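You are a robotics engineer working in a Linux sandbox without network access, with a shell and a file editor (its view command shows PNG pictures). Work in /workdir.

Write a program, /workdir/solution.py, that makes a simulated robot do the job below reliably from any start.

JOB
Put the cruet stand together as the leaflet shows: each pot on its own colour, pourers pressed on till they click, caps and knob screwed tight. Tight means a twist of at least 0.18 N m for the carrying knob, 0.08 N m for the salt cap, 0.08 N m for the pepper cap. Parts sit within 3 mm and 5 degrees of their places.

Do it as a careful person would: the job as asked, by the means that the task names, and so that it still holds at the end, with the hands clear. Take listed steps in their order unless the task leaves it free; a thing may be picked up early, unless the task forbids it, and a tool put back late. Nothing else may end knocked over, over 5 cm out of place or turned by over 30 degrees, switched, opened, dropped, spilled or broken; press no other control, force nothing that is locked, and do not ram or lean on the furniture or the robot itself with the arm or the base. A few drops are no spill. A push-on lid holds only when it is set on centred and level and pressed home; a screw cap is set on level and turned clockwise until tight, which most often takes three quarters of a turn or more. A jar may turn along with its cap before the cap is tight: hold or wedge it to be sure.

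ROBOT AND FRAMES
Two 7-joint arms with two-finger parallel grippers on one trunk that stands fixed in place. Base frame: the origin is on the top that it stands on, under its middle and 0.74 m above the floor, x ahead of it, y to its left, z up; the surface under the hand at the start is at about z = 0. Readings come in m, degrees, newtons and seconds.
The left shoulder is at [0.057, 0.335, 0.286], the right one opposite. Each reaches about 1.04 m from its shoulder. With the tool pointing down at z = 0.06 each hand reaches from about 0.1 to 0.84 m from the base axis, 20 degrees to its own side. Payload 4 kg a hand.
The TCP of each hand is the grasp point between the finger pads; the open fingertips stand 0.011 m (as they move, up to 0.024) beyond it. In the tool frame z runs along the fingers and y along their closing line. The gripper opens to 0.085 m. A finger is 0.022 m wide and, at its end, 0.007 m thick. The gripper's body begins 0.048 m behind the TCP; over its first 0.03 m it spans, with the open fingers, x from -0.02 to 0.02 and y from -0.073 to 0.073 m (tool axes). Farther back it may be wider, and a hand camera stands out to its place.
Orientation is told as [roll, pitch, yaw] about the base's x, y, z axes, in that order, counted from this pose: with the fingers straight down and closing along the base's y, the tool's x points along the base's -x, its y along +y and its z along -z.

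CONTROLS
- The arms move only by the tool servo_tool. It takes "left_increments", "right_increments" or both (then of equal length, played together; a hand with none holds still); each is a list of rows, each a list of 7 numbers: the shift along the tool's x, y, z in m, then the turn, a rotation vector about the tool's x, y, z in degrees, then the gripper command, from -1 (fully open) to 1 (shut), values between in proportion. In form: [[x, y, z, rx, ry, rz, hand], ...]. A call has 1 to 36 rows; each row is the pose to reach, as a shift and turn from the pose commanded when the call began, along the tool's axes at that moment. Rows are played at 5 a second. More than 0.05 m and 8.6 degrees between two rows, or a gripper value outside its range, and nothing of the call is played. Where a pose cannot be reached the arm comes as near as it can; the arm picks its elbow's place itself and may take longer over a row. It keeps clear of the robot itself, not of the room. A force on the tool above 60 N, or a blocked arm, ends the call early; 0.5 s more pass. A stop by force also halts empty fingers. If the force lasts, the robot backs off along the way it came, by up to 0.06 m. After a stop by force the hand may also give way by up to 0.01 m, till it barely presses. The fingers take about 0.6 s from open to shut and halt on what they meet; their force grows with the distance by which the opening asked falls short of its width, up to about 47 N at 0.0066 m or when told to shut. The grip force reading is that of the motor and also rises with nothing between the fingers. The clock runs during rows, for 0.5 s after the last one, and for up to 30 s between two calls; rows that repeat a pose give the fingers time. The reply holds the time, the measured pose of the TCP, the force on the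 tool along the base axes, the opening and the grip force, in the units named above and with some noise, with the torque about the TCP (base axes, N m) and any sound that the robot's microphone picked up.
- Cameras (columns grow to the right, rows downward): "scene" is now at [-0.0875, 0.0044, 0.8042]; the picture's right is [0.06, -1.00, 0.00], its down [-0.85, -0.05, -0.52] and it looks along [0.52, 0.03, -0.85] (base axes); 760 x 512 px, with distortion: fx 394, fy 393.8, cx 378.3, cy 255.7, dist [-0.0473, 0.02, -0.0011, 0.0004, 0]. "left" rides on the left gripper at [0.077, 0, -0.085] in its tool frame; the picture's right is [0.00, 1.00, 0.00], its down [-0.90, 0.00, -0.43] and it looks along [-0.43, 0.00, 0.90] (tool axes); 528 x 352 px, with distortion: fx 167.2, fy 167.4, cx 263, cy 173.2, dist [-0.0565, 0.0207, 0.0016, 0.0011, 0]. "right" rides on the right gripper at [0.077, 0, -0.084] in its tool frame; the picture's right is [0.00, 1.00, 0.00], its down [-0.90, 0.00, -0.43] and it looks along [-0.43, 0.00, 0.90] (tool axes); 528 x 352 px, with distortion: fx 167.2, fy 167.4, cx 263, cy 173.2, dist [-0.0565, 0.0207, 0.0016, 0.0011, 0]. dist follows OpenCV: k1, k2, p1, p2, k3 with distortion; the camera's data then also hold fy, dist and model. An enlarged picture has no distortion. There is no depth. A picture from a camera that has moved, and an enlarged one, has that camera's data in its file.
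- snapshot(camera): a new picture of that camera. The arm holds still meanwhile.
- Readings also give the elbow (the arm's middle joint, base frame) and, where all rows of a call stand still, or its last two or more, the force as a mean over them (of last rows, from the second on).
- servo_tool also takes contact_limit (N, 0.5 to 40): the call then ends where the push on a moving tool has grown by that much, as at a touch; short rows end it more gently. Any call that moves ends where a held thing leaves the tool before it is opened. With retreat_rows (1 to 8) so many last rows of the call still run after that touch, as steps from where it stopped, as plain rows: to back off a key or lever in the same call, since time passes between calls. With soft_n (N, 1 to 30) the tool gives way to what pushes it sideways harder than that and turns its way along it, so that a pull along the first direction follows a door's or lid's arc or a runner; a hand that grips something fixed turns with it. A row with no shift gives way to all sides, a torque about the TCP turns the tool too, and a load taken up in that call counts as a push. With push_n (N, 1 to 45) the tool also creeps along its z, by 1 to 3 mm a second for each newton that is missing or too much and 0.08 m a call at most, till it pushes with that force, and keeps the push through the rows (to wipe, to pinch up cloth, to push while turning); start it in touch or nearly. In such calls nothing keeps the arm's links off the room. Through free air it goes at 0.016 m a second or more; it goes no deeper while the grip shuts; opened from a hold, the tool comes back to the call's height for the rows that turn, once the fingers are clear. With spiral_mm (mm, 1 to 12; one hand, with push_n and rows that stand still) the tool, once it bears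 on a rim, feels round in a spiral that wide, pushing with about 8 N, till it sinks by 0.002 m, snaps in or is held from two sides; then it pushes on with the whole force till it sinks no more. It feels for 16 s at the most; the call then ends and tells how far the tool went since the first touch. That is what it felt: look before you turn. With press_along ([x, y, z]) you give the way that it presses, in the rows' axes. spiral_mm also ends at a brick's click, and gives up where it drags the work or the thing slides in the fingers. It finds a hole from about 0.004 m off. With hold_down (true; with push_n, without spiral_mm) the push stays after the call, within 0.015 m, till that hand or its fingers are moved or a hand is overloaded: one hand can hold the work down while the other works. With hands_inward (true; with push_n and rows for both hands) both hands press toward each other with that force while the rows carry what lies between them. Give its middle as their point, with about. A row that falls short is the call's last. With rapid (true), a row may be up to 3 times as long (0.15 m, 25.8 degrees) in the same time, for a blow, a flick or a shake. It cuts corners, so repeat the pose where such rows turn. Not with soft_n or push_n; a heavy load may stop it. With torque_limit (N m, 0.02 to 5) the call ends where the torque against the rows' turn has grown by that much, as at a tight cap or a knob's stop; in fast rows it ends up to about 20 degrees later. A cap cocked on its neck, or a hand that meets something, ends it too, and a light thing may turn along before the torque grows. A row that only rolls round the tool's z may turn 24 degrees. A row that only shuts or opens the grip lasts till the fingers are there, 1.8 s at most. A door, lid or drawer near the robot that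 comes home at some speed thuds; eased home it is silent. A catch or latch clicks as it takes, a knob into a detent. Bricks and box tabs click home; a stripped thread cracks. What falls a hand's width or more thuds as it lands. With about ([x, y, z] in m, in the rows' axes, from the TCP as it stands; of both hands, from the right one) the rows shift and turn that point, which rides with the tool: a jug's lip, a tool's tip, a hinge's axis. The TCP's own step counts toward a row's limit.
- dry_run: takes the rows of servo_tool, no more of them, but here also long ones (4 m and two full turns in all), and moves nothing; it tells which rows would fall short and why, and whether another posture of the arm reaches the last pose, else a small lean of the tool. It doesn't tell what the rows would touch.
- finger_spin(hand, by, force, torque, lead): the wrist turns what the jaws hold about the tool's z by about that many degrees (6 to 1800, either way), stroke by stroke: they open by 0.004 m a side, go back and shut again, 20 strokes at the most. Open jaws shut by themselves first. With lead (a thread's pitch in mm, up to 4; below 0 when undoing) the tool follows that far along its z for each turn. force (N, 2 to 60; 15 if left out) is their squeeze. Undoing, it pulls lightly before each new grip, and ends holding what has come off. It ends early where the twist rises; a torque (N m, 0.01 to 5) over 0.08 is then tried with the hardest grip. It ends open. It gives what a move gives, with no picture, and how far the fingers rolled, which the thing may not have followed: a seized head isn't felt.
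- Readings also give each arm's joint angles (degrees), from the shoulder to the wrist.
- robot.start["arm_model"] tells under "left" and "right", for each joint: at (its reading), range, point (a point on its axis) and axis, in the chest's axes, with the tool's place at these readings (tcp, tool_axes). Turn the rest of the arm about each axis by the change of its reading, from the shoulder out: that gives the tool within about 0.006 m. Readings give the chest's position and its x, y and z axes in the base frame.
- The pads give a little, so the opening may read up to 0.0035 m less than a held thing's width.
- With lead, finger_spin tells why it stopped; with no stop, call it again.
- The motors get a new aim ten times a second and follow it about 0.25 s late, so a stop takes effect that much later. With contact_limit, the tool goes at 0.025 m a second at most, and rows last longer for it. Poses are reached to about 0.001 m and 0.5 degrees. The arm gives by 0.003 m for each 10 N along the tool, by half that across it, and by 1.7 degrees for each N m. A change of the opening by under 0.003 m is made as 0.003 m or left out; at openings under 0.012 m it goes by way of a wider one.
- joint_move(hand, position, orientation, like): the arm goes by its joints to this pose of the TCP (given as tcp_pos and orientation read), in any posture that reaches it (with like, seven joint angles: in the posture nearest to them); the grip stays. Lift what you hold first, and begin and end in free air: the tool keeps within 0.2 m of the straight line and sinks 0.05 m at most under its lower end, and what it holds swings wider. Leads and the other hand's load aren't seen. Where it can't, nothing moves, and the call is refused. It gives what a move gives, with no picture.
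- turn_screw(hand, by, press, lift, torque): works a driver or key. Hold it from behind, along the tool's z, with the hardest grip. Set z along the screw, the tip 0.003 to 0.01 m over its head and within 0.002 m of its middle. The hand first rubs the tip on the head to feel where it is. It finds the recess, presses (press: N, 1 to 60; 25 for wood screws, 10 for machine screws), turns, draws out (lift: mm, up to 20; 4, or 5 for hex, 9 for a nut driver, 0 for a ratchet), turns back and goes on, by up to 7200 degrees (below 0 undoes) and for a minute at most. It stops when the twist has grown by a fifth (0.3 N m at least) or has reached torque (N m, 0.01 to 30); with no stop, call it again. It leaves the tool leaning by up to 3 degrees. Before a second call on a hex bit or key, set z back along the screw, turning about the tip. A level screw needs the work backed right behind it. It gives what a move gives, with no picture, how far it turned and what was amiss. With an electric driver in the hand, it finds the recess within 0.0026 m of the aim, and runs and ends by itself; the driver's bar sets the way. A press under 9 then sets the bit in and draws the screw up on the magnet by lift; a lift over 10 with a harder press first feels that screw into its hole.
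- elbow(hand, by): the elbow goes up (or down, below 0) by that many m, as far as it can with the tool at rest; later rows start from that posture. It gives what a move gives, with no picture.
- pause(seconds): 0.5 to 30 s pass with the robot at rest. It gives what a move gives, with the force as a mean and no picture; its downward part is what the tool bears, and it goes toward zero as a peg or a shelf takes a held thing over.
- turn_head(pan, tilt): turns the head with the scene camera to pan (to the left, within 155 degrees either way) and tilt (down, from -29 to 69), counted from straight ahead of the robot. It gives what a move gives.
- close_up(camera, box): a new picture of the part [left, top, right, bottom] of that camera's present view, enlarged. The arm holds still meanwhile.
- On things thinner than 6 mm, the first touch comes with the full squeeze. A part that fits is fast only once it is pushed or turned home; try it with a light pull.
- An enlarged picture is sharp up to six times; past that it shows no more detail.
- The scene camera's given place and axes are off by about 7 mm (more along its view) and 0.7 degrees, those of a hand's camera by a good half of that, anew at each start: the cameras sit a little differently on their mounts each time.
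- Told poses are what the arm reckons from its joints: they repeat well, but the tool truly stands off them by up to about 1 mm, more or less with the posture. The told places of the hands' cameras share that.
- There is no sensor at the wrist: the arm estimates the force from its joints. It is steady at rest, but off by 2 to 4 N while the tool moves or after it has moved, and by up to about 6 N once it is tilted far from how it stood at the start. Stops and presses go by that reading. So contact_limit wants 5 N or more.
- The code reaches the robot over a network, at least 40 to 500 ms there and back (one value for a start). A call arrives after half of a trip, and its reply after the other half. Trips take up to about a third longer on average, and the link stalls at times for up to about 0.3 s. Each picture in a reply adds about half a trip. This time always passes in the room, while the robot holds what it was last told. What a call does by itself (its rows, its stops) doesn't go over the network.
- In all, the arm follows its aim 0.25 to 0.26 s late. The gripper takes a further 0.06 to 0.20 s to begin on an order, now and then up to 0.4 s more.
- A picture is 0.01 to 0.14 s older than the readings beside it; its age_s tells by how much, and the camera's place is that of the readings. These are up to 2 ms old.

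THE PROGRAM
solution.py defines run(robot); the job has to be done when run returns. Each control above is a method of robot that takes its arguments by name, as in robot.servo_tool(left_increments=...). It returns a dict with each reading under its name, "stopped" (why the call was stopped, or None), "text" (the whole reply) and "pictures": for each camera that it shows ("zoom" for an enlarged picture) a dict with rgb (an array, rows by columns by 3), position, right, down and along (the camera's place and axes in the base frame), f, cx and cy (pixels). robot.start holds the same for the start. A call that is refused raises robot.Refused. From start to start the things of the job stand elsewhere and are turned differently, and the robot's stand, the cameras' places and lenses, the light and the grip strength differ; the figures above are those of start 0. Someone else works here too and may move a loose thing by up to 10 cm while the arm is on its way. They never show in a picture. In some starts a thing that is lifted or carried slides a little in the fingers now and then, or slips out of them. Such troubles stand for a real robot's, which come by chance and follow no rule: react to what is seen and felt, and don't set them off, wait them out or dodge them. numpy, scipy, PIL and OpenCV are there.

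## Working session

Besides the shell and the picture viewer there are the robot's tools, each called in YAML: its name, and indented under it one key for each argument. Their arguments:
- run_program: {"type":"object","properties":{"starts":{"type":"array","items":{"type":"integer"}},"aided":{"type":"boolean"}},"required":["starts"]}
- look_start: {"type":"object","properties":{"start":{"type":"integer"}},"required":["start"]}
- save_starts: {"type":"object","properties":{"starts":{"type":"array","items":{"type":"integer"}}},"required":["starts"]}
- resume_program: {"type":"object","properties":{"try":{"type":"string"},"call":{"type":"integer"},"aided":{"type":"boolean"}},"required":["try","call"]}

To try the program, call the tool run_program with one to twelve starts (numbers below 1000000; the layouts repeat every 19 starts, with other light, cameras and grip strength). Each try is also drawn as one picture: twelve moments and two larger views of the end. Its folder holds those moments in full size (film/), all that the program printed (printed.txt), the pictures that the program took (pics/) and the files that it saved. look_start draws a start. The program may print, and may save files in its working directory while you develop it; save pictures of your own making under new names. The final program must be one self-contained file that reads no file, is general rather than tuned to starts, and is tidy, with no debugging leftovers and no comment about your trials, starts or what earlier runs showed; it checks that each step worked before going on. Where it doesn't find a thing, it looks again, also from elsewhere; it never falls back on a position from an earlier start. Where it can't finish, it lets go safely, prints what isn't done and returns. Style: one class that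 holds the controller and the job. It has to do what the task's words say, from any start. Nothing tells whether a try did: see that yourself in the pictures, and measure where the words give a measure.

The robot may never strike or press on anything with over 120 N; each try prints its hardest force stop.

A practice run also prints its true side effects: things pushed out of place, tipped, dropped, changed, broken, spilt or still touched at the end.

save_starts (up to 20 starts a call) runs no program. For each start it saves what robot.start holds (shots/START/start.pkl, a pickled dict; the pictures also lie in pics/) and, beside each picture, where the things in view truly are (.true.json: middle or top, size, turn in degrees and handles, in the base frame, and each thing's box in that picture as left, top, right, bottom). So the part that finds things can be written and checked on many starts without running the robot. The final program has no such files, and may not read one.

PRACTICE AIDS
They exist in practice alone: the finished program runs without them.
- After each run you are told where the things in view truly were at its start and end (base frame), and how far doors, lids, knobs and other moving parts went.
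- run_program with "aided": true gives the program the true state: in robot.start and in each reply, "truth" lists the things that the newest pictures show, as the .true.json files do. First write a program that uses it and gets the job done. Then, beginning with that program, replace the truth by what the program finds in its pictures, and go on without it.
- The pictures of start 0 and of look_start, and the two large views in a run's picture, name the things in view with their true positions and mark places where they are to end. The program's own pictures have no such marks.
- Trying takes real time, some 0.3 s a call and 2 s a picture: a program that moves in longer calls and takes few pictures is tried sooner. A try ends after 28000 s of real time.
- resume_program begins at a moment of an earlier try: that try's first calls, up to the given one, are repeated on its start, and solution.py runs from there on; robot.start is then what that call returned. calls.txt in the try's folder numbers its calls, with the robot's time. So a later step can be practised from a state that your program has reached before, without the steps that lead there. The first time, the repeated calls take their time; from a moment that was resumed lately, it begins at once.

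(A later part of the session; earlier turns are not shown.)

```bash
cd /workdir; cp dev/core.py solution.py; sed -n 1,460p solution.py
```

```text
"""Put the cruet stand together, step by step as its leaflet shows.

Parts are found by matching their outlines to the edges in a picture, and are
seated by touch.  A hand's pose is [x, y, z, heading, lean]: the heading is the
direction in which its camera stands out, and the lean tips the hand that way;
a sixth number, where there is one, rolls it to the side.
A thing's pose is [x, y, z, roll, pitch, yaw] of the middle of its underside.
Lengths are in metres, except in the tables, which are in millimetres.
"""
from contextlib import suppress
from itertools import product
from types import SimpleNamespace

import cv2
import numpy as np
from scipy.ndimage import maximum_filter
from scipy.optimize import least_squares
from scipy.spatial.transform import Rotation

MM = 1e-3
UP = np.array([0.0, 0.0, 1.0])
SIDES = {"left": 1, "right": -1}
WIDE_OPEN = 0.085
UPPER_ARM, FOREARM, WRIST = 0.4208, 0.3143, 0.3095
LONGEST, MOST_BENT = 0.722, 114  # from shoulder to wrist, and degrees at the wrist
GIVE = 0.00055  # how far the arm sinks, for each newton, when a push is over
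ON_THE_TABLE = np.array([1, 1, 0, 0, 0, 1])  # what such a thing keeps of a pose
FLOORS = np.array([0.0, 0.004])  # the table and a tray
WORK_MIDDLE, WORK_REACH = np.array([0.45, 0.02, 0.004]), 0.48
OVER_PARTS, OVER_STAND, PARKED = 0.13, 0.188, 0.36  # heights that clear them
MEETING = np.array([0.45, 0, 0.28])  # where one hand passes a part to the other


def kind(profile, bore=0, grip=0, shift=0, width=0, leans=(0,), meets=0, rests=0, seat=None,
         play=(0, 0, 0, 0), base=(0, 0, 0)):
    """An upright round thing.

    profile: (radius, height) from the bottom up; bore: radius of its mouth.
    grip, shift, width: height of the fingertips on it, its offset along the
    pads, and its width there.  meets, rests, seat: height of its underside
    where it first meets the stand, when it is set on, and when it is fast.
    play: how far its z, roll, pitch and yaw may be off when it has been found.
    base: x, z and pitch of its true underside, if it is a part that has fallen over.
    """
    return SimpleNamespace(
        profile=np.array(profile) * MM, bore=bore * MM, grip=grip * MM, shift=shift * MM,
        width=width * MM, leans=leans, meets=meets * MM, rests=rests * MM,
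        seat=(rests if seat is None else seat) * MM, play=np.array(play) * [MM, 1, 1, 1],
        base=np.array([base[0] * MM, 0, base[1] * MM, 0, base[2], 0]), oblong=play[3] > 0, lying=None, slides=[0])


def tipped_over(shape, pitch):
    """That kind after its top has tipped toward x by that pitch, with its widest stretch over the origin.

    Its profile only bounds the shape that is lying there.  Its slides are the places at which it can be gripped.
    """
    (radii, heights), sin, cos = shape.profile.T / MM, np.sin(np.radians(pitch)), np.cos(np.radians(pitch))
    radius, widest = radii.max(), heights[radii == radii.max()]
    waist, height = widest.mean(), max(radii * sin - heights * cos)
    half = max(waist, heights[-1] - waist, radius)
    fallen = kind([(half, 0), (half, height + radius * sin)], grip=height + waist * cos - 6, width=2 * radius,
                  play=(3, 0, 4, 3), base=(-waist * sin, height, pitch))
    fallen.slides += [slide * MM for slide in (12, -12, -24, -36) if abs(slide) + 10 < np.ptp(widest) / 2]
    narrower = 0.7 * (shape is CRUET)  # its glossy sides mirror what it lies on
    fallen.lying = kind(np.c_[radii - narrower, heights], shape.bore / MM)
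    return fallen


PLATE = kind([(18, 0), (18, 16)], grip=10.3, shift=-5.5, width=24, leans=(28,), meets=157, rests=30, play=(0, 0, 0, 3))
SLEEVE = kind([(9, 0), (9, 100), (4.3, 100)], 4.3, grip=78, width=18, meets=157, rests=46)
KNOB = kind([(12.5, 0), (12.5, 11), (15, 14), (15, 23), (13.3, 27), (7, 30.3), (0, 30.5)],
            grip=12, width=30, meets=157, rests=152, seat=146)
CRUET = kind([(24, 0), (24, 66), (20.5, 78), (15.5, 86), (12.3, 94), (12.3, 100), (7.8, 100),
              (7.8, 110)], 5.8, grip=92, width=24.5, meets=34, rests=6)
POURER = kind([(13, 0), (13, 14.2), (3.5, 17), (2.5, 38)], 1.5,
              grip=3, width=26, meets=116, rests=107, seat=106)
SHAKER = kind([(17, 0), (17, 51.5), (12, 51.5), (12, 60)], 10,
              grip=39, width=34, leans=(20, 15), meets=34, rests=6)
CAP = kind([(16.8, 0), (16.8, 11.2), (12, 12.7), (0, 14)],
           grip=4, shift=4, width=34, leans=(20, 15), meets=66, rests=62, seat=58)
BOTTLE = kind([(17, 0), (17, 56), (14.5, 62), (7.3, 70), (7.3, 86)],
              grip=42, width=34, leans=(0, 15), meets=34, rests=6)
POT = kind([(17, 0), (17, 60), (15, 66), (11, 70.5), (0, 73)], 2,
           grip=42, width=34, leans=(0, 15), meets=34, rests=6)
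OVERTURNED_CAP = kind([(12, 0), (16.8, 2.8), (16.8, 14)], 13,
                      grip=4, shift=4, width=34, leans=(20, 15), base=(0, 14, 180))
PEG = kind([(4, 0), (4, 24)])  # on which the sleeve stands at first
POST = kind([(3, 52), (3, 157)])
PEDESTAL = kind([(16, 6), (16, 30), (11, 30), (11, 46), (3, 46), (3, 157)])
SLAB = kind([(26, 0), (26, 34)])
RIM = kind([(1000, 0), (1000, 12)])  # all that lies beyond a tray's rim

# The coloured spots of the foot: place, radius, and radius of the plate's hole over it.
SPOTS = {"green": (-46, 32, 21.8, 24.5), "red": (46, 32, 21.8, 24.5),
         "orange": (-79, -36, 14.8, 17.5), "white": (-27, -36, 14.8, 17.5),
         "black": (27, -36, 14.8, 17.5), "blue": (79, -36, 14.8, 17.5)}

# Ranges of hue, saturation, and brightness against the surroundings.
COLOURS = {"green": ((48, 150), (0.3, 1), (0, 1.3)), "red": ((-25, 22), (0.45, 1), (0, 1.3)),
           "orange": ((15, 42), (0.6, 1), (0, 1.3)), "blue": ((195, 260), (0.25, 1), (0, 1.3)),
           "brown": ((15, 45), (0.38, 0.8), (0, 0.95)), "white": ((-60, 300), (0, 0.42), (0.62, 9)),
           "black": ((-60, 300), (0, 0.55), (0, 0.6))}

# The parts in the leaflet's order: kind, colour, and the part that it goes onto.
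PARTS = {name: SimpleNamespace(kind=shape, colour=colour, onto=onto) for name, shape, colour, onto in [
    ("holder plate", PLATE, "black", None),
    ("handle sleeve", SLEEVE, "brown", None),
    ("carrying knob", KNOB, "brown", "handle sleeve"),
    ("oil cruet", CRUET, "green", None),
    ("vinegar cruet", CRUET, "red", None),
    ("oil pourer", POURER, "green", "oil cruet"),
    ("vinegar pourer", POURER, "red", "vinegar cruet"),
    ("salt shaker", SHAKER, "white", None),
    ("pepper shaker", SHAKER, "black", None),
    ("salt cap", CAP, "white", "salt shaker"),
    ("pepper cap", CAP, "black", "pepper shaker"),
    ("piri-piri bottle", BOTTLE, "orange", None),
    ("toothpick pot", POT, "blue", None)]}
STEPS = list(PARTS)
ON_THE_POST = STEPS[:3]

# The ways in which parts may lie when they have fallen over.  Such forms count as further parts.
WAYS = [(CAP, "overturned", OVERTURNED_CAP), (POURER, "nose-down", tipped_over(POURER, 114))] + [
    (shape, "fallen", tipped_over(shape, 90)) for shape in (SLEEVE, KNOB, CRUET, POURER, SHAKER, BOTTLE, POT)]
FALLEN = {name: {f"{word} {name}": SimpleNamespace(kind=form, colour=part.colour)
                 for shape, word, form in WAYS if shape is part.kind} for name, part in PARTS.items()}
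PARTS |= {name: part for forms in FALLEN.values() for name, part in forms.items()}

TRIES = 7  # for each step
KNOB_TWIST, CAP_TWIST = 0.27, 0.11  # N m, with a margin over the 0.18 and 0.08 asked for
CAP_SWEEP = 35  # degrees to either side that the hand turns a cap beside the handle
CAP_DEPTH = 0.01  # from where the shut fingertips meet a cap down to where they grip it
TRIM_SPREAD = np.array([0.005] * 3 + [0.01] * 3)  # how far a camera may sit off its told pose
LOOSE_FIT = [0.006, 0.006, 0.006, 1, 1, 3]  # how far that may seem to shift and turn a thing
FINEST = 0.0003  # how true to its outline a part is
# The share of an outline that has to lie on edges: where it is expected, elsewhere, and to end a search.
SURE, FOUND, CERTAIN = 0.3, 0.42, 0.6


def turn(degrees):
    return Rotation.from_euler("z", degrees, degrees=True).as_matrix()


def unit(vectors):
    return vectors / np.maximum(np.linalg.norm(vectors, axis=-1, keepdims=True), 1e-12)


def nearest_angle(angle, near):
    return near + (angle - near + 180) % 360 - 180


def tool_axes(heading, lean, roll=0):
    rotation = Rotation.from_euler("xyz", [roll, -lean, heading - 180], degrees=True)
    return rotation.as_matrix() * [-1, 1, -1]


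def fingertip(opening):
    """How far the fingertips stand beyond the TCP."""
    return np.interp(opening, [0, 0.02, 0.035, 0.05, 0.06, 0.07, 0.085],
                     [0.024, 0.0236, 0.0225, 0.0205, 0.0185, 0.016, 0.011])


def hand_boxes(opening):
    """Boxes round the fingers, the gripper and its camera: two corners each, in the tool frame."""
    y, z = opening / 2 / MM, fingertip(opening) / MM
    finger = np.array([[(-11, y, z - 38), (11, y + 7, z)],
                       [(-9, y + 7, z - 44), (9, y + 14, z - 6)],
                       [(-15, y, z - 66), (15, y + 35, z - 42)],
                       [(-19, 0, -88), (19, 68, z - 66)]])
    body = [[(-38, -16, -160), (38, 16, -92)], [(-28, -28, -160), (28, 28, -90)],
            [(-16, -38, -160), (16, 38, -88)], [(-54, -17, -124), (-28, 17, -84)],
            [(38, -12, -128), (66, 12, -104)], [(64, -22, -116), (92, 22, -81)]]
    return np.sort(np.vstack([finger, finger * [1, -1, 1], body]), axis=1) * MM


def ring(x, y, z, radius, gap=0.003):
    """A level circle as an outline: rows of a point and the tangent there."""
    angle = np.linspace(0, 2 * np.pi, max(8, int(2 * np.pi * radius / gap)), endpoint=False)
    cos, sin = np.cos(angle), np.sin(angle)
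    return np.c_[x + radius * cos, y + radius * sin, z + 0 * cos, -sin, cos, 0 * cos]


def box_around(middle, half, low, high):
    return np.array([[middle[0] + i * half, middle[1] + j * half, z]
                     for i in (-1, 1) for j in (-1, 1) for z in (low, high)])


def axes_of(pose):
    return Rotation.from_euler("xyz", pose[3:6], degrees=True).as_matrix()


def placed(pose, outline):
    """The points and tangents of an outline with its thing at that pose."""
    axes = axes_of(pose)
    return pose[:3] + outline[:, :3] @ axes.T, outline[:, 3:] @ axes.T


def relative(pose, point):
    """A point in the frame of a thing at that pose."""
    return (point - pose[:3]) @ axes_of(pose)


def slid(pose, slide):
    """A pose shifted along its own x."""
    return pose + np.r_[slide * axes_of(pose)[:, 0], 0, 0, 0]


def foot_marks(gap=0.003):
    return np.vstack([ring(x * MM, y * MM, 0.006, r * MM, gap) for x, y, r, _ in SPOTS.values()])


def plate_marks():
    """The upper edges of the plate and its holes, with the wood to the left of each."""
    marks = [ring(x * MM, y * MM, 0.004, r * MM) * [1, 1, 1, -1, -1, 1] for x, y, _, r in SPOTS.values()]
    for side, (half, away) in enumerate([(0.092, 0.063), (0.051, 0.104)] * 2):
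        edge = np.array([[t, -away, 0.004, 1, 0, 0] for t in np.arange(-half, half, 0.003)])
        marks.append(np.hstack(placed(np.array([0, 0, 0, 0, 0, 90 * side]), edge)))
    return np.vstack(marks)


def behind(points, eye, shape, margin):
    """Which points a round thing at the origin hides from the eye."""
    (radii, heights), rays = shape.profile.T, eye - points
    levels = np.r_[np.arange(heights[0], heights[-1], 0.002) + 1e-6, heights[1:] - 1e-6]
    closest = -(points * rays)[:, :2].sum(1) / ((rays[:, :2] ** 2).sum(1) + 1e-12)
    share = np.c_[(levels - points[:, 2:]) / rays[:, 2:], closest]
    x, y, z = np.moveaxis(points[:, None] + share[..., None] * rays[:, None], -1, 0)
    radii = np.interp(z, heights + 1e-9 * np.arange(len(heights)), radii, left=-1, right=-1) + margin
    return ((share > 1e-4) & (share < 1) & (np.hypot(x, y) < radii)).any(1)


def surface(shape, gap):
    """Radius, height and outward normal at even steps along a profile, smoothed over gentle bends."""
    steps = np.diff(shape.profile, axis=0)
    slope = np.arctan2(steps[:, 1], steps[:, 0])
    bend = np.diff(np.r_[0, slope, np.pi])
    curved = np.r_[0, steps[:, 0] != 0, 0]
    gentle = np.where(np.abs(bend) > 0.7, 0, bend) / np.maximum(curved[1:] + curved[:-1], 1)
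    run = np.r_[0, np.cumsum(np.linalg.norm(steps, axis=1))]
    along = np.arange(gap / 2, run[-1], gap)
    i = np.searchsorted(run, along) - 1
    share = (along - run[i]) / np.diff(run)[i]
    angle = slope[i] + curved[i + 1] * (gentle[i + 1] * share - gentle[i] * (1 - share))
    radius, height = (shape.profile[i] + share[:, None] * steps[i]).T
    return radius, height, np.sin(angle), -np.cos(angle), shape.profile[np.abs(bend) > 0.7]


def round_outline(shape, eye, gap=0.002):
    """The rims and the silhouette that a round thing at the origin shows to the eye."""
    if shape.lying:
        return np.hstack(placed(shape.base, round_outline(shape.lying, relative(shape.base, eye), gap)))
    radius, height, outward, upward, rims = surface(shape, 0.0001)
    lines = [ring(0, 0, z, r, gap) for r, z in [*rims, (shape.bore, shape.profile[-1, 1])] if r > 0]
    grazing = (radius - upward * (eye[2] - height) / outward) / max(np.hypot(*eye[:2]), 1e-6)
    swing = np.arccos(grazing.clip(-1, 1))
    on = (np.abs(grazing[1:]) < 1) | (np.diff(swing) != 0)
    on &= np.hypot(np.diff(outward), np.diff(upward)) < 0.3
    run = np.r_[0, np.cumsum(on * np.hypot(radius[1:] * np.diff(swing), 0.0001 * np.hypot(*unit(eye)[:2])))]
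    radius, height, outward, upward, swing = (np.interp(np.arange(gap / 2, run[-1], gap), run, values)
                                              for values in (radius, height, outward, upward, swing))
    for side in (-1, 1):
        angle = np.arctan2(eye[1], eye[0]) + side * swing
        spoke = np.c_[np.cos(angle), np.sin(angle)]
        points, normals = np.c_[radius[:, None] * spoke, height], np.c_[outward[:, None] * spoke, upward]
        lines.append(np.c_[points, unit(np.cross(normals, eye - points))])
    outline = np.vstack(lines)
    return outline[~behind(outline[:, :3], eye, shape, -0.0004)]


def skin(shape, eye):
    """Points spread over the side that a round thing at the origin shows to the eye, with their normals."""
    if shape.lying:
        return np.hstack(placed(shape.base, skin(shape.lying, relative(shape.base, eye))))
    radius, height, outward, upward, _ = surface(shape, 0.002)
    spokes = ring(0, 0, 0, 1, np.pi / 8)[:, None, :3]
    points = (radius[:, None] * spokes + height[:, None] * UP).reshape(-1, 3)
    normals = (outward[:, None] * spokes + upward[:, None] * UP).reshape(-1, 3)
    weight = (normals * unit(eye - points)).sum(1).clip(0) ** 2 * np.hypot(*points[:, :2].T)
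    weight = np.cumsum(weight * ~behind(points, eye, shape, -0.0004))
    return np.c_[points, normals][np.searchsorted(weight, np.linspace(0.01, 0.99, 40) * weight[-1])]


def grain(image, faint=4.0):
    """The direction of the edge at each pixel as a doubled angle, fading where the edge is faint."""
    gx, gy = (cv2.Sobel(image, -1, *axis, scale=1 / 8) for axis in ((1, 0), (0, 1)))
    xx, yy, xy = (gx * gx).sum(2), (gy * gy).sum(2), (gx * gy).sum(2)
    return np.dstack([xx - yy, 2 * xy]) / (xx + yy + faint ** 2)[..., None]


def doubled(directions):
    x, y = directions[..., 0], directions[..., 1]
    return np.stack([x * x - y * y, 2 * x * y], -1)


def sample(image, pixels):
    return cv2.remap(image, pixels.astype(np.float32), None, cv2.INTER_LINEAR)


class CruetStand:
    """Drives the robot and does the job.  A step that goes wrong raises RuntimeError."""

    def __init__(self, robot):
        self.robot = robot
        self.readings = dict(robot.start)
        self.lenses = dict(robot.start["pictures"])
        self.trims = {camera: np.zeros(6) for camera in self.lenses}
        self.openings = dict.fromkeys(SIDES, WIDE_OPEN)
        self.shoulders, self.mounts = {}, {}
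        for hand in SIDES:
            self.shoulders[hand] = np.add(robot.start["arm_model"][hand]["point"][1],
                                          robot.start["chest position"])
            position, axes = self.tool(hand)
            eye, eye_axes = self.told_camera(self.lenses[hand])
            self.mounts[hand] = axes.T @ (eye - position), axes.T @ eye_axes
        self.clicked = False
        self.stand = None  # pose of the foot
        self.loose = {}  # poses of the parts that lie about
        self.held = None  # the part in a hand, and how it sits there
        self.set_on = []  # parts on the stand
        self.done = []  # those of them that are fast and checked
        self.clearings = []  # level places from which parts have been taken
        self.pegs = []  # that stand empty
        self.setbacks = 0  # how often the present step has gone wrong
        self.rims = []  # near the present part
        self.run_down = 0  # how far the present cap has sunk
        self.false_leads = []  # places at which the present part was not seen from above
        self.tried = []  # places and headings at which the hand has gone for the present part

    # ------------------------------------------------------------------ moving

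    def call(self, control, **arguments):
        try:
            reply = getattr(self.robot, control)(**arguments)
        except self.robot.Refused as refusal:
            raise RuntimeError(f"{control} was refused: {refusal}") from refusal
        self.readings.update(reply)
        self.clicked |= any(line.startswith("heard") and ("snap" in line or "click" in line)
                            for line in reply["text"].splitlines())
        return reply

    def tool(self, hand):
        roll, pitch, yaw = self.readings[hand + "_orientation"]
        return np.array(self.readings[hand + "_tcp_pos"]), tool_axes(yaw + 180, -pitch, roll)

    def bearing(self, hand, point):
        """The heading at which the wrist is in the middle of its range."""
        x, y = point[:2] - self.shoulders[hand][:2]
        return np.degrees(np.arctan2(y, x))

    def pose(self, hand):
        position = self.tool(hand)[0]
        _, pitch, yaw = self.readings[hand + "_orientation"]
        wound = self.bearing(hand, position) - SIDES[hand] * self.readings[hand + "_joint angles"][6]
        return np.r_[position, nearest_angle(yaw + 180, wound), -pitch]

    def play(self, hand, poses, **options):
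        """Play poses as rows, and tell why they were stopped, if they were."""
        position, axes = self.tool(hand)
        rows = [[*(axes.T @ (pose[:3] - position)),
                 *Rotation.from_matrix(axes.T @ tool_axes(*pose[3:])).as_rotvec(degrees=True),
                 1 - 2 * self.openings[hand] / WIDE_OPEN] for pose in poses]
        if "push_n" in options:
            options["press_along"] = (axes.T @ -UP).tolist()
        reply = self.call("servo_tool", **{hand + "_increments": np.array(rows).tolist()}, **options)
        if "out of reach" in reply["text"]:
            raise RuntimeError(f"the {hand} hand is out of reach")
        if self.held and "left the tool" in (reply["stopped"] or ""):
            raise RuntimeError(f"the {self.held.name} has slipped out of the fingers")
        return reply["stopped"]

    def follow(self, hand, corners, step=0.03, **options):
        poses = [np.r_[self.pose(hand), self.readings[hand + "_orientation"][0]]]
        for corner in corners:
            corner = np.pad(corner, (0, 6 - len(corner)))
            way = corner - poses[-1]
            count = int(max(np.linalg.norm(way[:3]) / step, np.linalg.norm(way[3:]) / 7.5)) + 1
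            poses += list(np.linspace(poses[-1], corner, count + 1)[1:])
        poses = poses[1:] + poses[-1:]
        for first in range(0, len(poses), 22):
            stopped = self.play(hand, poses[first:first + 22], **options)
            if stopped:
                return stopped
        return None

    def move(self, hand, *corners):
        """Move through free air."""
        stopped = self.follow(hand, corners)
        if stopped and "left the tool" in stopped:  # empty fingers that spring back count as that too
            stopped = self.follow(hand, corners[-1:])
        if stopped:
            raise RuntimeError(f"the {hand} hand was stopped on its way")

    def lower(self, hand, goal, limit=6):
        """Go to the goal gently, till something bears the hand; tell how far above it that was."""
        while True:
            before = self.pose(hand)[2]
            stopped = self.follow(hand, [goal], step=0.004, contact_limit=limit)
            if not stopped or before - self.pose(hand)[2] < 0.0015:
                return self.pose(hand)[2] - goal[2]

    def grip(self, hand, opening):
        """Set the fingers with the arm at rest, and tell how far apart they stay."""
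        self.openings[hand] = opening
        rows = [[0, 0, 0, 0, 0, 0, 1 - 2 * opening / WIDE_OPEN]] * 2
        return self.call("servo_tool", **{hand + "_increments": rows})[hand + "_grip_width"]

    def reaches(self, hand, pose):
        span, bent = self.stretch(hand, pose)
        return span < LONGEST + 0.005 and bent < MOST_BENT

    def within_reach(self, hand, pose, lowest):
        """The pose, lowered and then drawn in as far as it takes to reach it."""
        pose = pose.copy()
        for _ in range(150):
            if self.reaches(hand, pose):
                return pose
            if pose[2] - 0.003 > lowest:
                pose[2] -= 0.003
            else:
                pose[:2] -= 0.003 * unit(pose[:2] - self.shoulders[hand][:2])
        raise RuntimeError(f"the {hand} hand does not reach there")

    def aloft(self, hand, pose, hanging):
        """The pose, brought within reach at a height where what hangs under the TCP clears everything."""
        low = self.within_reach(hand, pose, OVER_PARTS + hanging)
        if self.stand is None or np.linalg.norm(low[:2] - self.stand[:2]) > 0.14:
            return low
        return self.within_reach(hand, pose, OVER_STAND + hanging)

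    def cross(self, hand, goal, hanging):
        """Go up, across and down."""
        start = self.pose(hand)
        across = np.linspace(start, goal, int(np.linalg.norm(goal[:2] - start[:2]) / 0.028) + 2)
        across[:, 2] = max(start[2], goal[2], OVER_STAND + hanging)
        across = [self.aloft(hand, pose, hanging) for pose in across]
        rise = self.within_reach(hand, np.r_[start[:2], across[0][2], start[3:]], start[2])
        self.move(hand, rise, *across, self.within_reach(hand, goal, min(goal[2], across[-1][2])))

    def park(self, hand):
        """Bring the hand to its own side, out of the way and out of the scene camera's view."""
        goal = np.array([0.45, 0.42 * SIDES[hand], PARKED, 0, 0])
        if np.linalg.norm(self.pose(hand)[:3] - goal[:3]) > 0.02:
            self.cross(hand, goal, 0.028)

    def travel(self, hand, goal, hanging=0.028):
        for other in set(SIDES) - {hand}:
            self.park(other)
        self.cross(hand, goal, hanging)

    def take_posture(self):
        """Bring both arms to the side, elbows up and wrists in the middle of their range."""
        for hand in SIDES:
            self.move(hand, self.pose(hand) * [1, 1, 0, 1, 1] + [0, 0, PARKED + 0.02, 0, 0])
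        for hand, side in SIDES.items():
            self.call("joint_move", hand=hand, position=[0.45, 0.42 * side, PARKED + 0.015],
                      orientation=[0, 0, 180], like=[-25, 15, -15, 80, 5, 85, 10])

    # ---------------------------------------------------------------- planning

    def seat(self, name):
```

```bash
cd /workdir; sed -n 461,920p solution.py
```

```text
        """The pose that a part has on the stand."""
        part = PARTS[name]
        x, y = (0, 0) if name in ON_THE_POST else SPOTS[part.colour][:2]
        return self.stand + np.r_[turn(self.stand[5]) @ [x * MM, y * MM, part.kind.seat], 0, 0, 0]

    def things(self, without=None):
        """Kind and place of everything that is known to stand about."""
        poses = {**self.loose, **{name: self.seat(name) for name in self.set_on}}
        found = [(PARTS[name].kind, pose[:3]) for name, pose in poses.items() if name != without and name in STEPS]
        return found + ([(PEDESTAL, self.stand[:3])] if without != "post" else [])

    @staticmethod
    def hold(shape, lean):
        """Where the underside of a part is in the tool frame when it is held as meant."""
        tips = np.array([shape.shift, 0, fingertip(shape.width)])
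        return tips - tool_axes(0, lean).T @ UP * shape.grip

    @staticmethod
    def hand_pose(place, heading, lean, hold):
        return np.r_[place[:3] - tool_axes(heading, lean) @ hold, heading, lean]

    def stretch(self, hand, pose):
        """How far the wrist is from the shoulder at that pose, and how much it is bent."""
        along = tool_axes(*pose[3:])[:, 2]
        line = pose[:3] - WRIST * along - self.shoulders[hand]
        span = np.linalg.norm(line)
        droop = np.arccos(np.clip((FOREARM ** 2 + span ** 2 - UPPER_ARM ** 2) / (2 * FOREARM * span), -1, 1))
        slope = np.arcsin(line[2] / span) - droop
        return span, np.degrees(np.arccos(np.r_[np.cos(slope) * unit(line[:2]), np.sin(slope)] @ along))

    def strain(self, hand, pose):
        """Grows past 1 as a pose comes to the end of what the arm can do."""
        span, bent = self.stretch(hand, pose)
        wound = abs(pose[3] - self.bearing(hand, pose))
        excess = [(span - LONGEST) / 0.006, (0.28 - span) / 0.01, (bent - MOST_BENT) / 3, (wound - 140) / 6]
        return np.exp(np.minimum(excess, 30)).sum() + 0.03 * (wound / 90) ** 2 + 0.1 * span

    def crowding(self, poses, opening, name):
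        """For each pose: grows past 1 as the hand, coming down to it, nears anything but that part."""
        points = np.vstack([np.stack(np.meshgrid(*[np.linspace(a, b, int((b - a) / 0.009) + 2)
                                                   for a, b in box.T]), -1).reshape(-1, 3)
                            for box in hand_boxes(opening)])
        points = np.array([pose[:3] + points @ tool_axes(*pose[3:]).T for pose in poses])
        slab = [(SLAB, self.stand[:3] + turn(self.stand[5]) @ [x, y, 0])
                for x in np.linspace(-0.084, 0.084, 6) for y in (-0.043, 0.043)]
        cost = np.zeros(len(poses))
        for shape, place in self.things(without=name) + slab + self.rims + self.pegs:
            if np.linalg.norm(place[:2] - poses[0][:2]) < 0.17 + shape.profile[0, 0]:
                aside = np.linalg.norm(points[..., :2] - place[:2], axis=2)[..., None] - shape.profile[:, 0]
                above = points[..., 2:] - place[2] - shape.profile[:, 1]
                gap = np.where(above < 0, aside, np.hypot(np.maximum(aside, 0), above)).min((1, 2))
                cost += 2 * np.exp(-np.maximum(gap, -0.002 if shape is RIM else -1) / 0.003)
        return cost

    def rate_headings(self, hand, name, place, lean, on_stand):
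        """Headings from which to take a part at a place or to bring it there, and the cost of each."""
        shape = PARTS[name].kind
        bearing = self.bearing(hand, place)
        headings = nearest_angle(place[5] + np.array([0, 180]), bearing) if shape.oblong \
            else bearing + np.arange(-150, 151, 5)
        poses = [self.hand_pose(place, heading, lean, self.hold(shape, lean)) for heading in headings]
        lift = np.r_[0, 0, (OVER_STAND if on_stand else OVER_PARTS) - place[2], 0, 0]
        cost = np.array([self.strain(hand, pose) + self.strain(hand, pose + lift) for pose in poses])
        if shape is not PLATE:
            below = np.r_[place[:2], shape.rests] if on_stand else place
            cost += self.crowding([self.hand_pose(below, heading, lean, self.hold(shape, lean))
                                   for heading in headings], shape.width + (0.007 if on_stand else 0.012), name)
        for spot, heading in self.tried:
            cost += np.exp(-(np.sin(np.radians(headings - heading)) / 0.6) ** 2
                           - (np.linalg.norm(place[:2] - spot[:2]) / 0.012) ** 2)
        return headings, cost

    def plan(self, name):
        """The hand, lean, heading and slide with which a part is best taken and brought to its seat."""
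        shape, options = PARTS[name].kind, []
        for hand, (rank, lean), slide in product(SIDES, enumerate(shape.leans), shape.slides):
            headings, cost = self.rate_headings(hand, name, slid(self.loose[name], slide), lean, False)
            if name in STEPS:
                _, bringing = self.rate_headings(hand, name, self.seat(name), lean, True)
                cost += bringing if shape is PLATE else bringing.min()
            options.append((cost.min() + 0.1 * rank + 5 * abs(slide), hand, lean, headings[cost.argmin()], slide))
        return min(options)[1:]

    # ------------------------------------------------------------------ seeing

    @staticmethod
    def told_camera(picture):
        axes = np.array([picture["right"], picture["down"], picture["along"]]).T
        return np.array(picture["position"]), Rotation.from_matrix(axes).as_matrix()

    def look(self, camera, points):
        """An enlarged picture that holds those points."""
        lens, tool = self.lenses[camera], self.tool(camera) if camera in SIDES else None
        if tool:
            eye, axes = tool[0] + tool[1] @ self.mounts[camera][0], tool[1] @ self.mounts[camera][1]
        else:
            eye, axes = self.told_camera(lens)
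        rays = (points - eye) @ axes - self.trims[camera][:3]
        rays = rays[:, :2] / np.maximum(rays[:, 2:], 0.01)
        square = np.minimum((rays ** 2).sum(1, keepdims=True), 3)
        rays *= 1 + lens["dist"][0] * square + lens["dist"][1] * square ** 2
        pixels, size = rays * lens["f"] + [lens["cx"], lens["cy"]], np.array(lens["rgb"].shape[1::-1])
        low, high = np.clip(pixels.min(0), 0, size), np.clip(pixels.max(0), 0, size)
        half = np.maximum((high - low) / 2, size / 12)
        middle = np.clip((low + high) / 2, half, size - half)
        box = [int(edge) for edge in np.r_[middle - half, middle + half]]
        picture = self.call("close_up", camera=camera, box=box)["pictures"]["zoom"]
        image = cv2.GaussianBlur(picture["rgb"].astype(np.float32), (0, 0), 0.8)
        origin, axes = self.told_camera(picture)
        return SimpleNamespace(
            camera=camera, image=image, grain=grain(image), origin=origin, axes=axes, f=picture["f"],
            centre=np.array([picture["cx"], picture["cy"]]), tool=tool,
            opening=self.readings.get(camera + "_grip_width"))

    def look_at(self, camera, name, pose, margin=0.012):
        radii, heights = PARTS[name].kind.profile.T
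        half = 0.11 if PARTS[name].kind is PLATE else radii.max()
        return self.look(camera, box_around(pose, half + margin, pose[2], pose[2] + heights[-1]))

    def overview(self):
        for hand in SIDES:
            self.park(hand)
        return self.look("scene", box_around(WORK_MIDDLE, WORK_REACH, 0, 0.05).clip([0.08, -1, 0], 0.84))

    def eye(self, view):
        return view.origin + view.axes @ self.trims[view.camera][:3]

    def project(self, view, points, trim=None):
        trim = self.trims[view.camera] if trim is None else trim
        rays = ((points - view.origin) @ view.axes - trim[:3]) @ Rotation.from_rotvec(trim[3:]).as_matrix()
        return view.centre + view.f * rays[..., :2] / np.maximum(rays[..., 2:], 1e-3)

    def pixels_and_normals(self, view, points, tangents):
        pixels = self.project(view, points)
        along = unit(self.project(view, points + 1e-4 * tangents) - pixels)
        return pixels, np.stack([along[..., 1], -along[..., 0]], -1)

    @staticmethod
    def in_picture(view, pixels):
        return ((pixels > 3) & (pixels < np.array(view.image.shape[1::-1]) - 4)).all(-1)

    def in_sight(self, view, points, name):
        """Which points of that part are in the picture and hidden neither by other parts nor by fingers."""
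        eye, others = self.eye(view), self.things(without=name)
        if self.held and self.held.name != name:
            others.append((PARTS[self.held.name].kind, self.held_place()))
        seen = self.in_picture(view, self.project(view, points))
        if name in self.set_on[1:]:
            seen &= points[:, 2] > SLAB.profile[-1, 1]
        for shape, place in others:
            seen &= ~behind(points - place, eye - place, shape, 0.001)
        if view.tool:
            start, ends = (eye - view.tool[0]) @ view.tool[1], (points - view.tool[0]) @ view.tool[1]
            boxes = hand_boxes(view.opening)[:8] + np.array([-0.001, 0.001])[:, None]
            shares = (boxes - start) / (ends - start + 1e-12)[:, None, None]
            enters, leaves = shares.min(2).max(2), shares.max(2).min(2)
            seen &= ~((enters < leaves) & (enters < 1) & (leaves > 0)).any(1)
        return seen

    def outline(self, view, name, pose):
        """What the view should show of a part, of the "foot" or of its "post", in that thing's frame.

        Returns that, and which share it is of what the thing would show if nothing were in the way.
        """
        eye = relative(pose, self.eye(view))
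        if name in ("foot", "post"):
            outline = round_outline(POST, eye)
            outline = outline[outline[:, 2] > 0.053]
            if name == "foot":
                marks = foot_marks()
                outline = np.vstack([outline, marks[~behind(marks[:, :3], eye, PEDESTAL, 0.001)]])
            name = "post"
        elif PARTS[name].kind is PLATE:
            marks = plate_marks()
            facing = (np.cross(marks[:, 3:], UP) * (eye - marks[:, :3])).sum(1) > 0
            outline = np.vstack([marks, marks[facing] - [0, 0, 0.004, 0, 0, 0]])
            outline = outline[~behind(outline[:, :3], eye, PLATE, 0.001)]
        else:
            outline = round_outline(PARTS[name].kind, eye)
        seen = self.in_sight(view, placed(pose, outline)[0], name)
        return outline[seen], seen.mean()

    @staticmethod
    def edges(view, pixels, normals, span):
        """The likeliest edge within so many pixels along each normal, and how well it agrees."""
        steps = np.arange(-span - 1, span + 1.01, 0.5)
        lines = pixels[:, None] + steps[:, None] * normals[:, None]
        colours = sample(view.image, lines)
        contrast = np.linalg.norm(colours[:, 2:] - colours[:, :-2], axis=2)
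        before, here, after = contrast[:, :-2], contrast[:, 1:-1], contrast[:, 2:]
        agreement = (sample(view.grain, lines[:, 2:-2]) * doubled(normals)[:, None]).sum(2).clip(0)
        agreement *= (here >= before) & (here >= after)
        merit = agreement * np.sqrt(here) * np.exp(-(steps[2:-2] / span) ** 2)
        at = np.arange(len(pixels)), merit.argmax(1)
        nudge = (before[at] - after[at]) / np.minimum(before[at] - 2 * here[at] + after[at], -1e-6)
        return pixels + (steps[at[1] + 2] + 0.25 * nudge.clip(-1, 1))[:, None] * normals, agreement[at]

    def fit(self, views, name, pose, spread, spans=(5, 3, 2), trim_spread=(0,) * 6):
        """Draw a thing's outline onto the edges in the views.

        The pose, and the trim of the first view's camera, give by about their spreads.
        Spans tell, round by round, over how many pixels (or FINEST, if more) edges are sought.
        Returns the pose and the least share of the outline that lies on edges in a view.
        """
        camera = views[0].camera
        start, spread = np.r_[pose, self.trims[camera]], np.r_[spread, trim_spread]
        free = np.diag(spread)[spread > 0]
        change = np.zeros(len(free))

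        def misses(change):
            state = start + change @ free
            return [((self.project(view, placed(state, outline)[0], state[6:]) - edge) * normals).sum(1)
                    for view, outline, normals, edge, _ in matches]

        for span in spans:
            pose, matches = (start + change @ free)[:6], []
            for view in views:
                outline, _ = self.outline(view, name, pose)
                if len(outline) < 12:
                    return pose, 0.0
                points, tangents = placed(pose, outline)
                pixels, normals = self.pixels_and_normals(view, points, tangents)
                dot = max(FINEST * view.f / np.linalg.norm(points.mean(0) - view.origin), 1)
                matches.append((view, outline, normals / dot, *self.edges(view, pixels, normals, span * dot)))
            agreement = np.concatenate([match[4] for match in matches])
            for _ in range(3):
                miss = np.concatenate(misses(change))
                slopes = np.array([np.concatenate(misses(change + 1e-4 * step)) - miss
                                   for step in np.eye(len(free))]) / 1e-4
                weighted = slopes * agreement / (1 + (miss / (0.3 * span)) ** 2) ** 2
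                change -= np.linalg.solve(weighted @ slopes.T + np.eye(len(free)), weighted @ miss + change)
            self.trims[camera] = (start + change @ free)[6:]
        support = [np.mean((np.abs(miss) < 1.2) * match[4]) for miss, match in zip(misses(change), matches)]
        return (start + change @ free)[:6], min(support)

    def colour_at(self, view, points):
        pixels = self.project(view, points)
        pixels = pixels[self.in_picture(view, pixels)]
        return np.median(sample(view.image, pixels[None])[0], axis=0) if len(pixels) else np.full(3, np.nan, "f")

    def colour_is(self, view, colour, points, around):
        """Whether those points have that colour, seen against the ones around."""
        own, ground = self.colour_at(view, points), self.colour_at(view, around)
        hue, saturation, _ = cv2.cvtColor(own[None, None], cv2.COLOR_RGB2HSV)[0, 0]
        values = nearest_angle(hue, 120), saturation, own.sum() / (ground.sum() + 1)
        return all(low <= value <= high for value, (low, high) in zip(values, COLOURS[colour]))

    def looks_like(self, view, name, pose):
        """Whether a thing at that pose has the colours of that part."""
        if name == "foot":
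            green, red, orange, _, _, blue = [
                self.colour_at(view, placed(pose, ring(x * MM, y * MM, 0.006, 0.012))[0])
                for x, y, _, _ in SPOTS.values()]
            return (green - red) @ [-1, 1, 0] > 35 or (blue - orange) @ [-1, 0, 1] > 70
        shape, eye = PARTS[name].kind, relative(pose, self.eye(view))
        if shape is PLATE:
            return np.linalg.norm(pose[:2] - self.stand[:2]) > 0.08
        around = ring(0, 0, 0, shape.profile[:, 0].max() + 0.015)
        around = around[~behind(around[:, :3], eye, shape, 0.002)]
        points = placed(pose, skin(shape, eye))[0]
        return self.colour_is(view, PARTS[name].colour, points[self.in_sight(view, points, name)],
                              placed(pose, around)[0])

    def vacant(self, name, pose):
        """Whether a loose part could be there: off the foot, the plate and, unless it fell, the other parts."""
        if name in ("foot", "holder plate"):
            return True
        for slab in (self.stand, self.loose.get("holder plate")):
            if slab is not None and (np.abs((pose - slab)[:3] @ turn(slab[5]))[:2] < [0.104, 0.063]).all():
                return False
        return name not in STEPS or all(np.linalg.norm(pose[:2] - place[:2]) > shape.profile[0, 0]
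                                        for shape, place in self.things(without=name))

    def search_round(self, view, shape, middle, reach):
        """The poses near the middle at which the edges run most like that kind's outline."""
        eye, yaws = self.eye(view), np.arange(0, 360, 6 if shape.lying else 360)
        distance = np.linalg.norm(eye - middle[:3])
        cell = np.clip(1.5 * distance / view.f, 0.001, 0.002)
        blocks = int(np.ceil(reach / (16 * cell)))
        steps = (np.arange(32 * blocks) - 16 * blocks + 0.5) * cell
        grid = middle[:3] + np.dstack([*np.meshgrid(steps, steps), np.zeros((len(steps),) * 2)])
        field = cv2.GaussianBlur(view.grain, (0, 0), 0.4 * cell * view.f / distance)
        score = np.zeros((*grid.shape[:2], len(yaws)))
        for i, j, k in np.ndindex(blocks, blocks, len(yaws)):
            block = np.s_[32 * i:32 * i + 32, 32 * j:32 * j + 32]
            places = grid[block].reshape(-1, 3)
            pose = np.r_[places.mean(0), 0, 0, yaws[k]]
            points, tangents = placed(pose, round_outline(shape, relative(pose, eye), 0.004))
            _, normals = self.pixels_and_normals(view, points, tangents)
            found = sample(field, self.project(view, places[:, None] + (points - pose[:3])))
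            score[block][..., k] = (found * doubled(normals)).sum(2).mean(1).reshape(32, 32)
        score, yaws = score.max(2), yaws[score.argmax(2)]
        peaks = (score == maximum_filter(score, 7)) & (score > 0.2)
        return [np.r_[grid[peaks][i], 0, 0, yaws[peaks][i]] for i in np.argsort(-score[peaks])[:30]]

    def search_flat(self, view, marks, middle, reach, yaws, cell=0.0015):
        """The poses near the middle at which the edges run most like those level marks."""
        half = int(np.linalg.norm(marks[:, :2], axis=1).max() / cell) + 2
        steps = np.arange(-int(reach / cell) - half, int(reach / cell) + half + 1) * cell
        grid = middle[:3] + np.dstack([*np.meshgrid(steps, steps), np.full((len(steps),) * 2, marks[0, 2])])
        pixels = self.project(view, grid)
        blur = 0.4 * cell * view.f / np.linalg.norm(self.eye(view) - middle[:3])
        field = grain(sample(cv2.GaussianBlur(view.image, (0, 0), blur), pixels), 6.0)
        field *= cv2.erode(self.in_picture(view, pixels).astype(np.uint8), None)[..., None]
        score = best_yaw = np.zeros((len(steps) - 2 * half,) * 2)
        for yaw in yaws:
            points, tangents = placed(np.r_[np.zeros(5), yaw], marks)
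            columns, rows = np.rint(points[:, :2] / cell).astype(int).T + half
            pattern = np.zeros((2 * half + 1, 2 * half + 1, 2), np.float32)
            pattern[rows, columns] = -doubled(tangents)
            match = cv2.matchTemplate(field, pattern, cv2.TM_CCORR)
            score, best_yaw = np.maximum(score, match), np.where(match > score, yaw, best_yaw)
        peaks = (score == maximum_filter(score, 9)) & (score > 0)
        places, yaws = grid[half:-half, half:-half][peaks], best_yaw[peaks]
        return [np.r_[places[i, :2], middle[2], 0, 0, yaws[i]] for i in np.argsort(-score[peaks])[:5]]

    def candidates(self, view, name, middle, reach):
        """Likely poses of a thing near the middle, the best first.  A middle without a yaw leaves it open."""
        if name == "foot" or PARTS[name].kind is PLATE:
            yaws = np.arange(0, 360, 2) if len(middle) == 3 else middle[5] + np.arange(-12, 13, 2)
            poses = self.search_flat(view, foot_marks() if name == "foot" else plate_marks(), middle, reach, yaws)
        else:
            poses = self.search_round(view, PARTS[name].kind, middle, reach)
        return [pose for pose in poses if self.vacant(name, pose) and self.looks_like(view, name, pose)][:3]

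    def spot(self, view, name, middle, reach):
        """The pose of a thing near the middle and its support, or None and 0 if it is not seen there."""
        spread = LOOSE_FIT if name == "foot" else [0.004, 0.004, *PARTS[name].kind.play]
        spans = (12, 8, 5, 3, 2) if spread[2] else (5, 3, 2)
        fits = [self.fit([view], name, pose, spread, spans) for pose in self.candidates(view, name, middle, reach)]
        fits = [(pose, support * min(self.outline(view, name, pose)[1] / 0.7, 1)) for pose, support in fits]
        return max([fit for fit in fits if fit[1] > FOUND], key=lambda fit: fit[1], default=(None, 0))

    def search(self, view, names, middle, reach):
        """Look for the best fitting of those things in a wide view, and make sure of it in enlarged ones.

        Returns its pose under its name, or nothing, and its support.
        """
        found, best = {}, FOUND
        for name in names:
            for pose in self.candidates(view, name, middle, reach):
                doubt = 0.15 * sum(np.linalg.norm(pose[:2] - place[:2]) < 0.02 for place in self.false_leads)
                close = self.look_at(view.camera, "holder plate" if name == "foot" else name, pose, 0.02)
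                pose, support = self.spot(close, name, pose, 0.012)
                if support - doubt > max(best, 0 if name in ("foot", *STEPS) else CERTAIN):
                    found, best = {name: pose}, support - doubt
                if support - doubt > CERTAIN:
                    break
        return found, best

    def find(self, names, height):
        """Search from the head and, as long as that leaves a doubt, from the hands over the table."""
        found, best = self.search(self.overview(), names, np.r_[WORK_MIDDLE[:2], height], WORK_REACH)
        for x, y in [(0.5, 0), (0.5, -0.25), (0.6, -0.2), (0.3, 0.1), (0.5, 0.25), (0.45, 0.4)]:
            if best <= CERTAIN:
                hand, middle = "left" if y > 0.15 else "right", np.array([x, y, height])
                self.travel(hand, np.r_[x, y, 0.32, self.bearing(hand, middle), 0])
                other, support = self.search(self.look(hand, box_around(middle, 0.22, 0, 0.1)), names, middle, 0.2)
                if support > best:
                    found, best = other, support
        if not found:
            raise RuntimeError(f"the {names[0]} is not to be seen")
        return found

    def shows_mouth(self, view, place):
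        """Whether a cap at that place lies upside down."""
        mouth = ring(0, 0, OVERTURNED_CAP.profile[-1, 1], OVERTURNED_CAP.bore)
        return self.edges(view, *self.pixels_and_normals(view, *placed(place, mouth)), 5)[1].mean() > 0.7

    def rims_near(self, view, place):
        """The long straight edges that pass a place closely, taken for rims of trays."""
        spokes, offsets = ring(0, 0, 0, 1, np.pi / 90), np.arange(0.012, 0.04, 0.0007)
        (radius, height), outward, along = RIM.profile[-1], spokes[:, None, :3], spokes[:, None, 3:]
        points = np.r_[place[:2], height] + offsets[:, None, None, None] * outward \
            + np.linspace(-0.05, 0.05, 30)[:, None] * along
        pixels, normals = self.pixels_and_normals(view, points, along)
        found = sample(view.grain, pixels.reshape(-1, 30, 2)).reshape(pixels.shape)
        score = (found * doubled(normals)).sum(3).mean(2)
        peaks = (score == maximum_filter(score, (len(offsets), 41), mode=("nearest", "wrap"))) & (score > 0.6)
        return [(RIM, np.r_[place[:2], 0] + (offsets[i] - 0.002 + radius) * spokes[j, :3])
                for i, j in np.argwhere(peaks)]

    def survey(self):
        """Note where the loose parts stand, as far as the head sees them."""
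        view = self.overview()
        for name in STEPS:
            self.loose |= self.search(view, [name], WORK_MIDDLE, WORK_REACH)[0]

    def calibrate(self, camera, views, poses):
        """Correct a camera's pose so that its views, which put the foot at those poses, agree on it."""
        marks = foot_marks(0.02)
        seen = [self.project(view, placed(pose, marks)[0]) for view, pose in zip(views, poses)]
        spread = np.array([0.005, 0.005, 0, 0, 0, 3]) * (camera in SIDES)

        def misses(change):
            points, trim = placed(self.stand + change[:6] * spread, marks)[0], change[6:] * TRIM_SPREAD
            return np.r_[np.ravel([self.project(view, points, trim) for view in views]) - np.ravel(seen), change]

        change = least_squares(misses, np.zeros(12)).x
        self.trims[camera] = change[6:] * TRIM_SPREAD
        self.stand, support = self.fit(views, "foot", self.stand + change[:6] * spread, spread,
                                       (4, 3, 2), TRIM_SPREAD)
        if support < SURE:
            raise RuntimeError(f"the views of the {camera} camera do not agree on the foot")

    def look_at_foot(self, camera, reach):
        corners = [[i * 0.108, j * 0.06, 0] for i in (-1, 1) for j in (-1, 1)] + [[0, 0, 0.16]]
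        view = self.look(camera, np.vstack([box_around(corner, reach / 2, corner[2], corner[2]) for corner
                                            in self.stand[:3] + corners @ turn(self.stand[5]).T]))
        pose, _ = self.spot(view, "foot", self.stand, reach)
        if pose is None:
            raise RuntimeError("the foot is not where it was")
        return view, pose

    def calibrate_with(self, hand):
        """Look at the foot from all round and from two heights, then from the head."""
        before = self.find(["foot"], 0)["foot"]
        self.stand = before * ON_THE_TABLE
        self.openings[hand] = WIDE_OPEN
        views, poses = [], []
        for wound, lean, height, aside in [(0, 0, 0.33, 0), (90, 20, 0.27, 0), (125, 0, 0.22, 0.06),
                                           (45, 0, 0.22, -0.06), (-45, 0, 0.22, 0.06),
                                           (-125, 0, 0.22, -0.06), (-90, 20, 0.27, 0)]:
            heading = self.bearing(hand, self.stand) + wound
            offset = turn(heading) @ [0.8 * height * np.tan(np.radians(lean)), aside, height]
            goal = np.r_[self.stand[:3] + offset, heading, lean]
            self.travel(hand, self.within_reach(hand, goal, goal[2]))
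            view, pose = self.look_at_foot(hand, 0.02 if views else 0.045)
            views.append(view)
            poses.append(pose)
            self.stand = np.mean(poses, axis=0) * ON_THE_TABLE
        self.calibrate(hand, views, poses)
        self.park(hand)
        view, pose = self.look_at_foot("scene", 0.05)
        if np.linalg.norm(pose[:2] - before[:2]) > 0.006:
            raise RuntimeError("the foot has been moved")
        self.calibrate("scene", [view], [pose])

    def track_stand(self, camera):
        """Find the stand where it was or nearby, and tell whether it has been moved."""
        name, height = ("holder plate", PLATE.seat) if self.set_on else ("foot", 0)
        old, lift = self.stand, np.array([0, 0, height, 0, 0, 0])

        def match(view, pose, spans):
            self.stand = pose - lift
            return self.fit([view], name, pose, [0.004, 0.004, 0, 0, 0, 3], spans)

        view = self.look_at(camera, "holder plate", old + lift, 0.01)
        fits = [match(view, old + lift, (6, 3, 2))]
        if fits[0][1] < 0.6:
            fits.append(match(view, fits[0][0], (24, 16, 10, 6, 3, 2)))
        if max(support for _, support in fits) < 0.5:
            view = self.look(camera, box_around(old, 0.24, height, height))
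            marks, yaws = plate_marks() if self.set_on else foot_marks(), old[5] + np.arange(-40, 41, 2)
            fits += [match(view, pose, (6, 3, 2)) for pose in self.search_flat(view, marks, old + lift, 0.13, yaws)]
        pose, support = max(fits, key=lambda fit: fit[1])
        self.stand = pose - lift if support > FOUND else old
        if support <= FOUND:
            raise RuntimeError("the stand is not to be seen")
        return np.linalg.norm(pose[:2] - old[:2]) > 0.006
```

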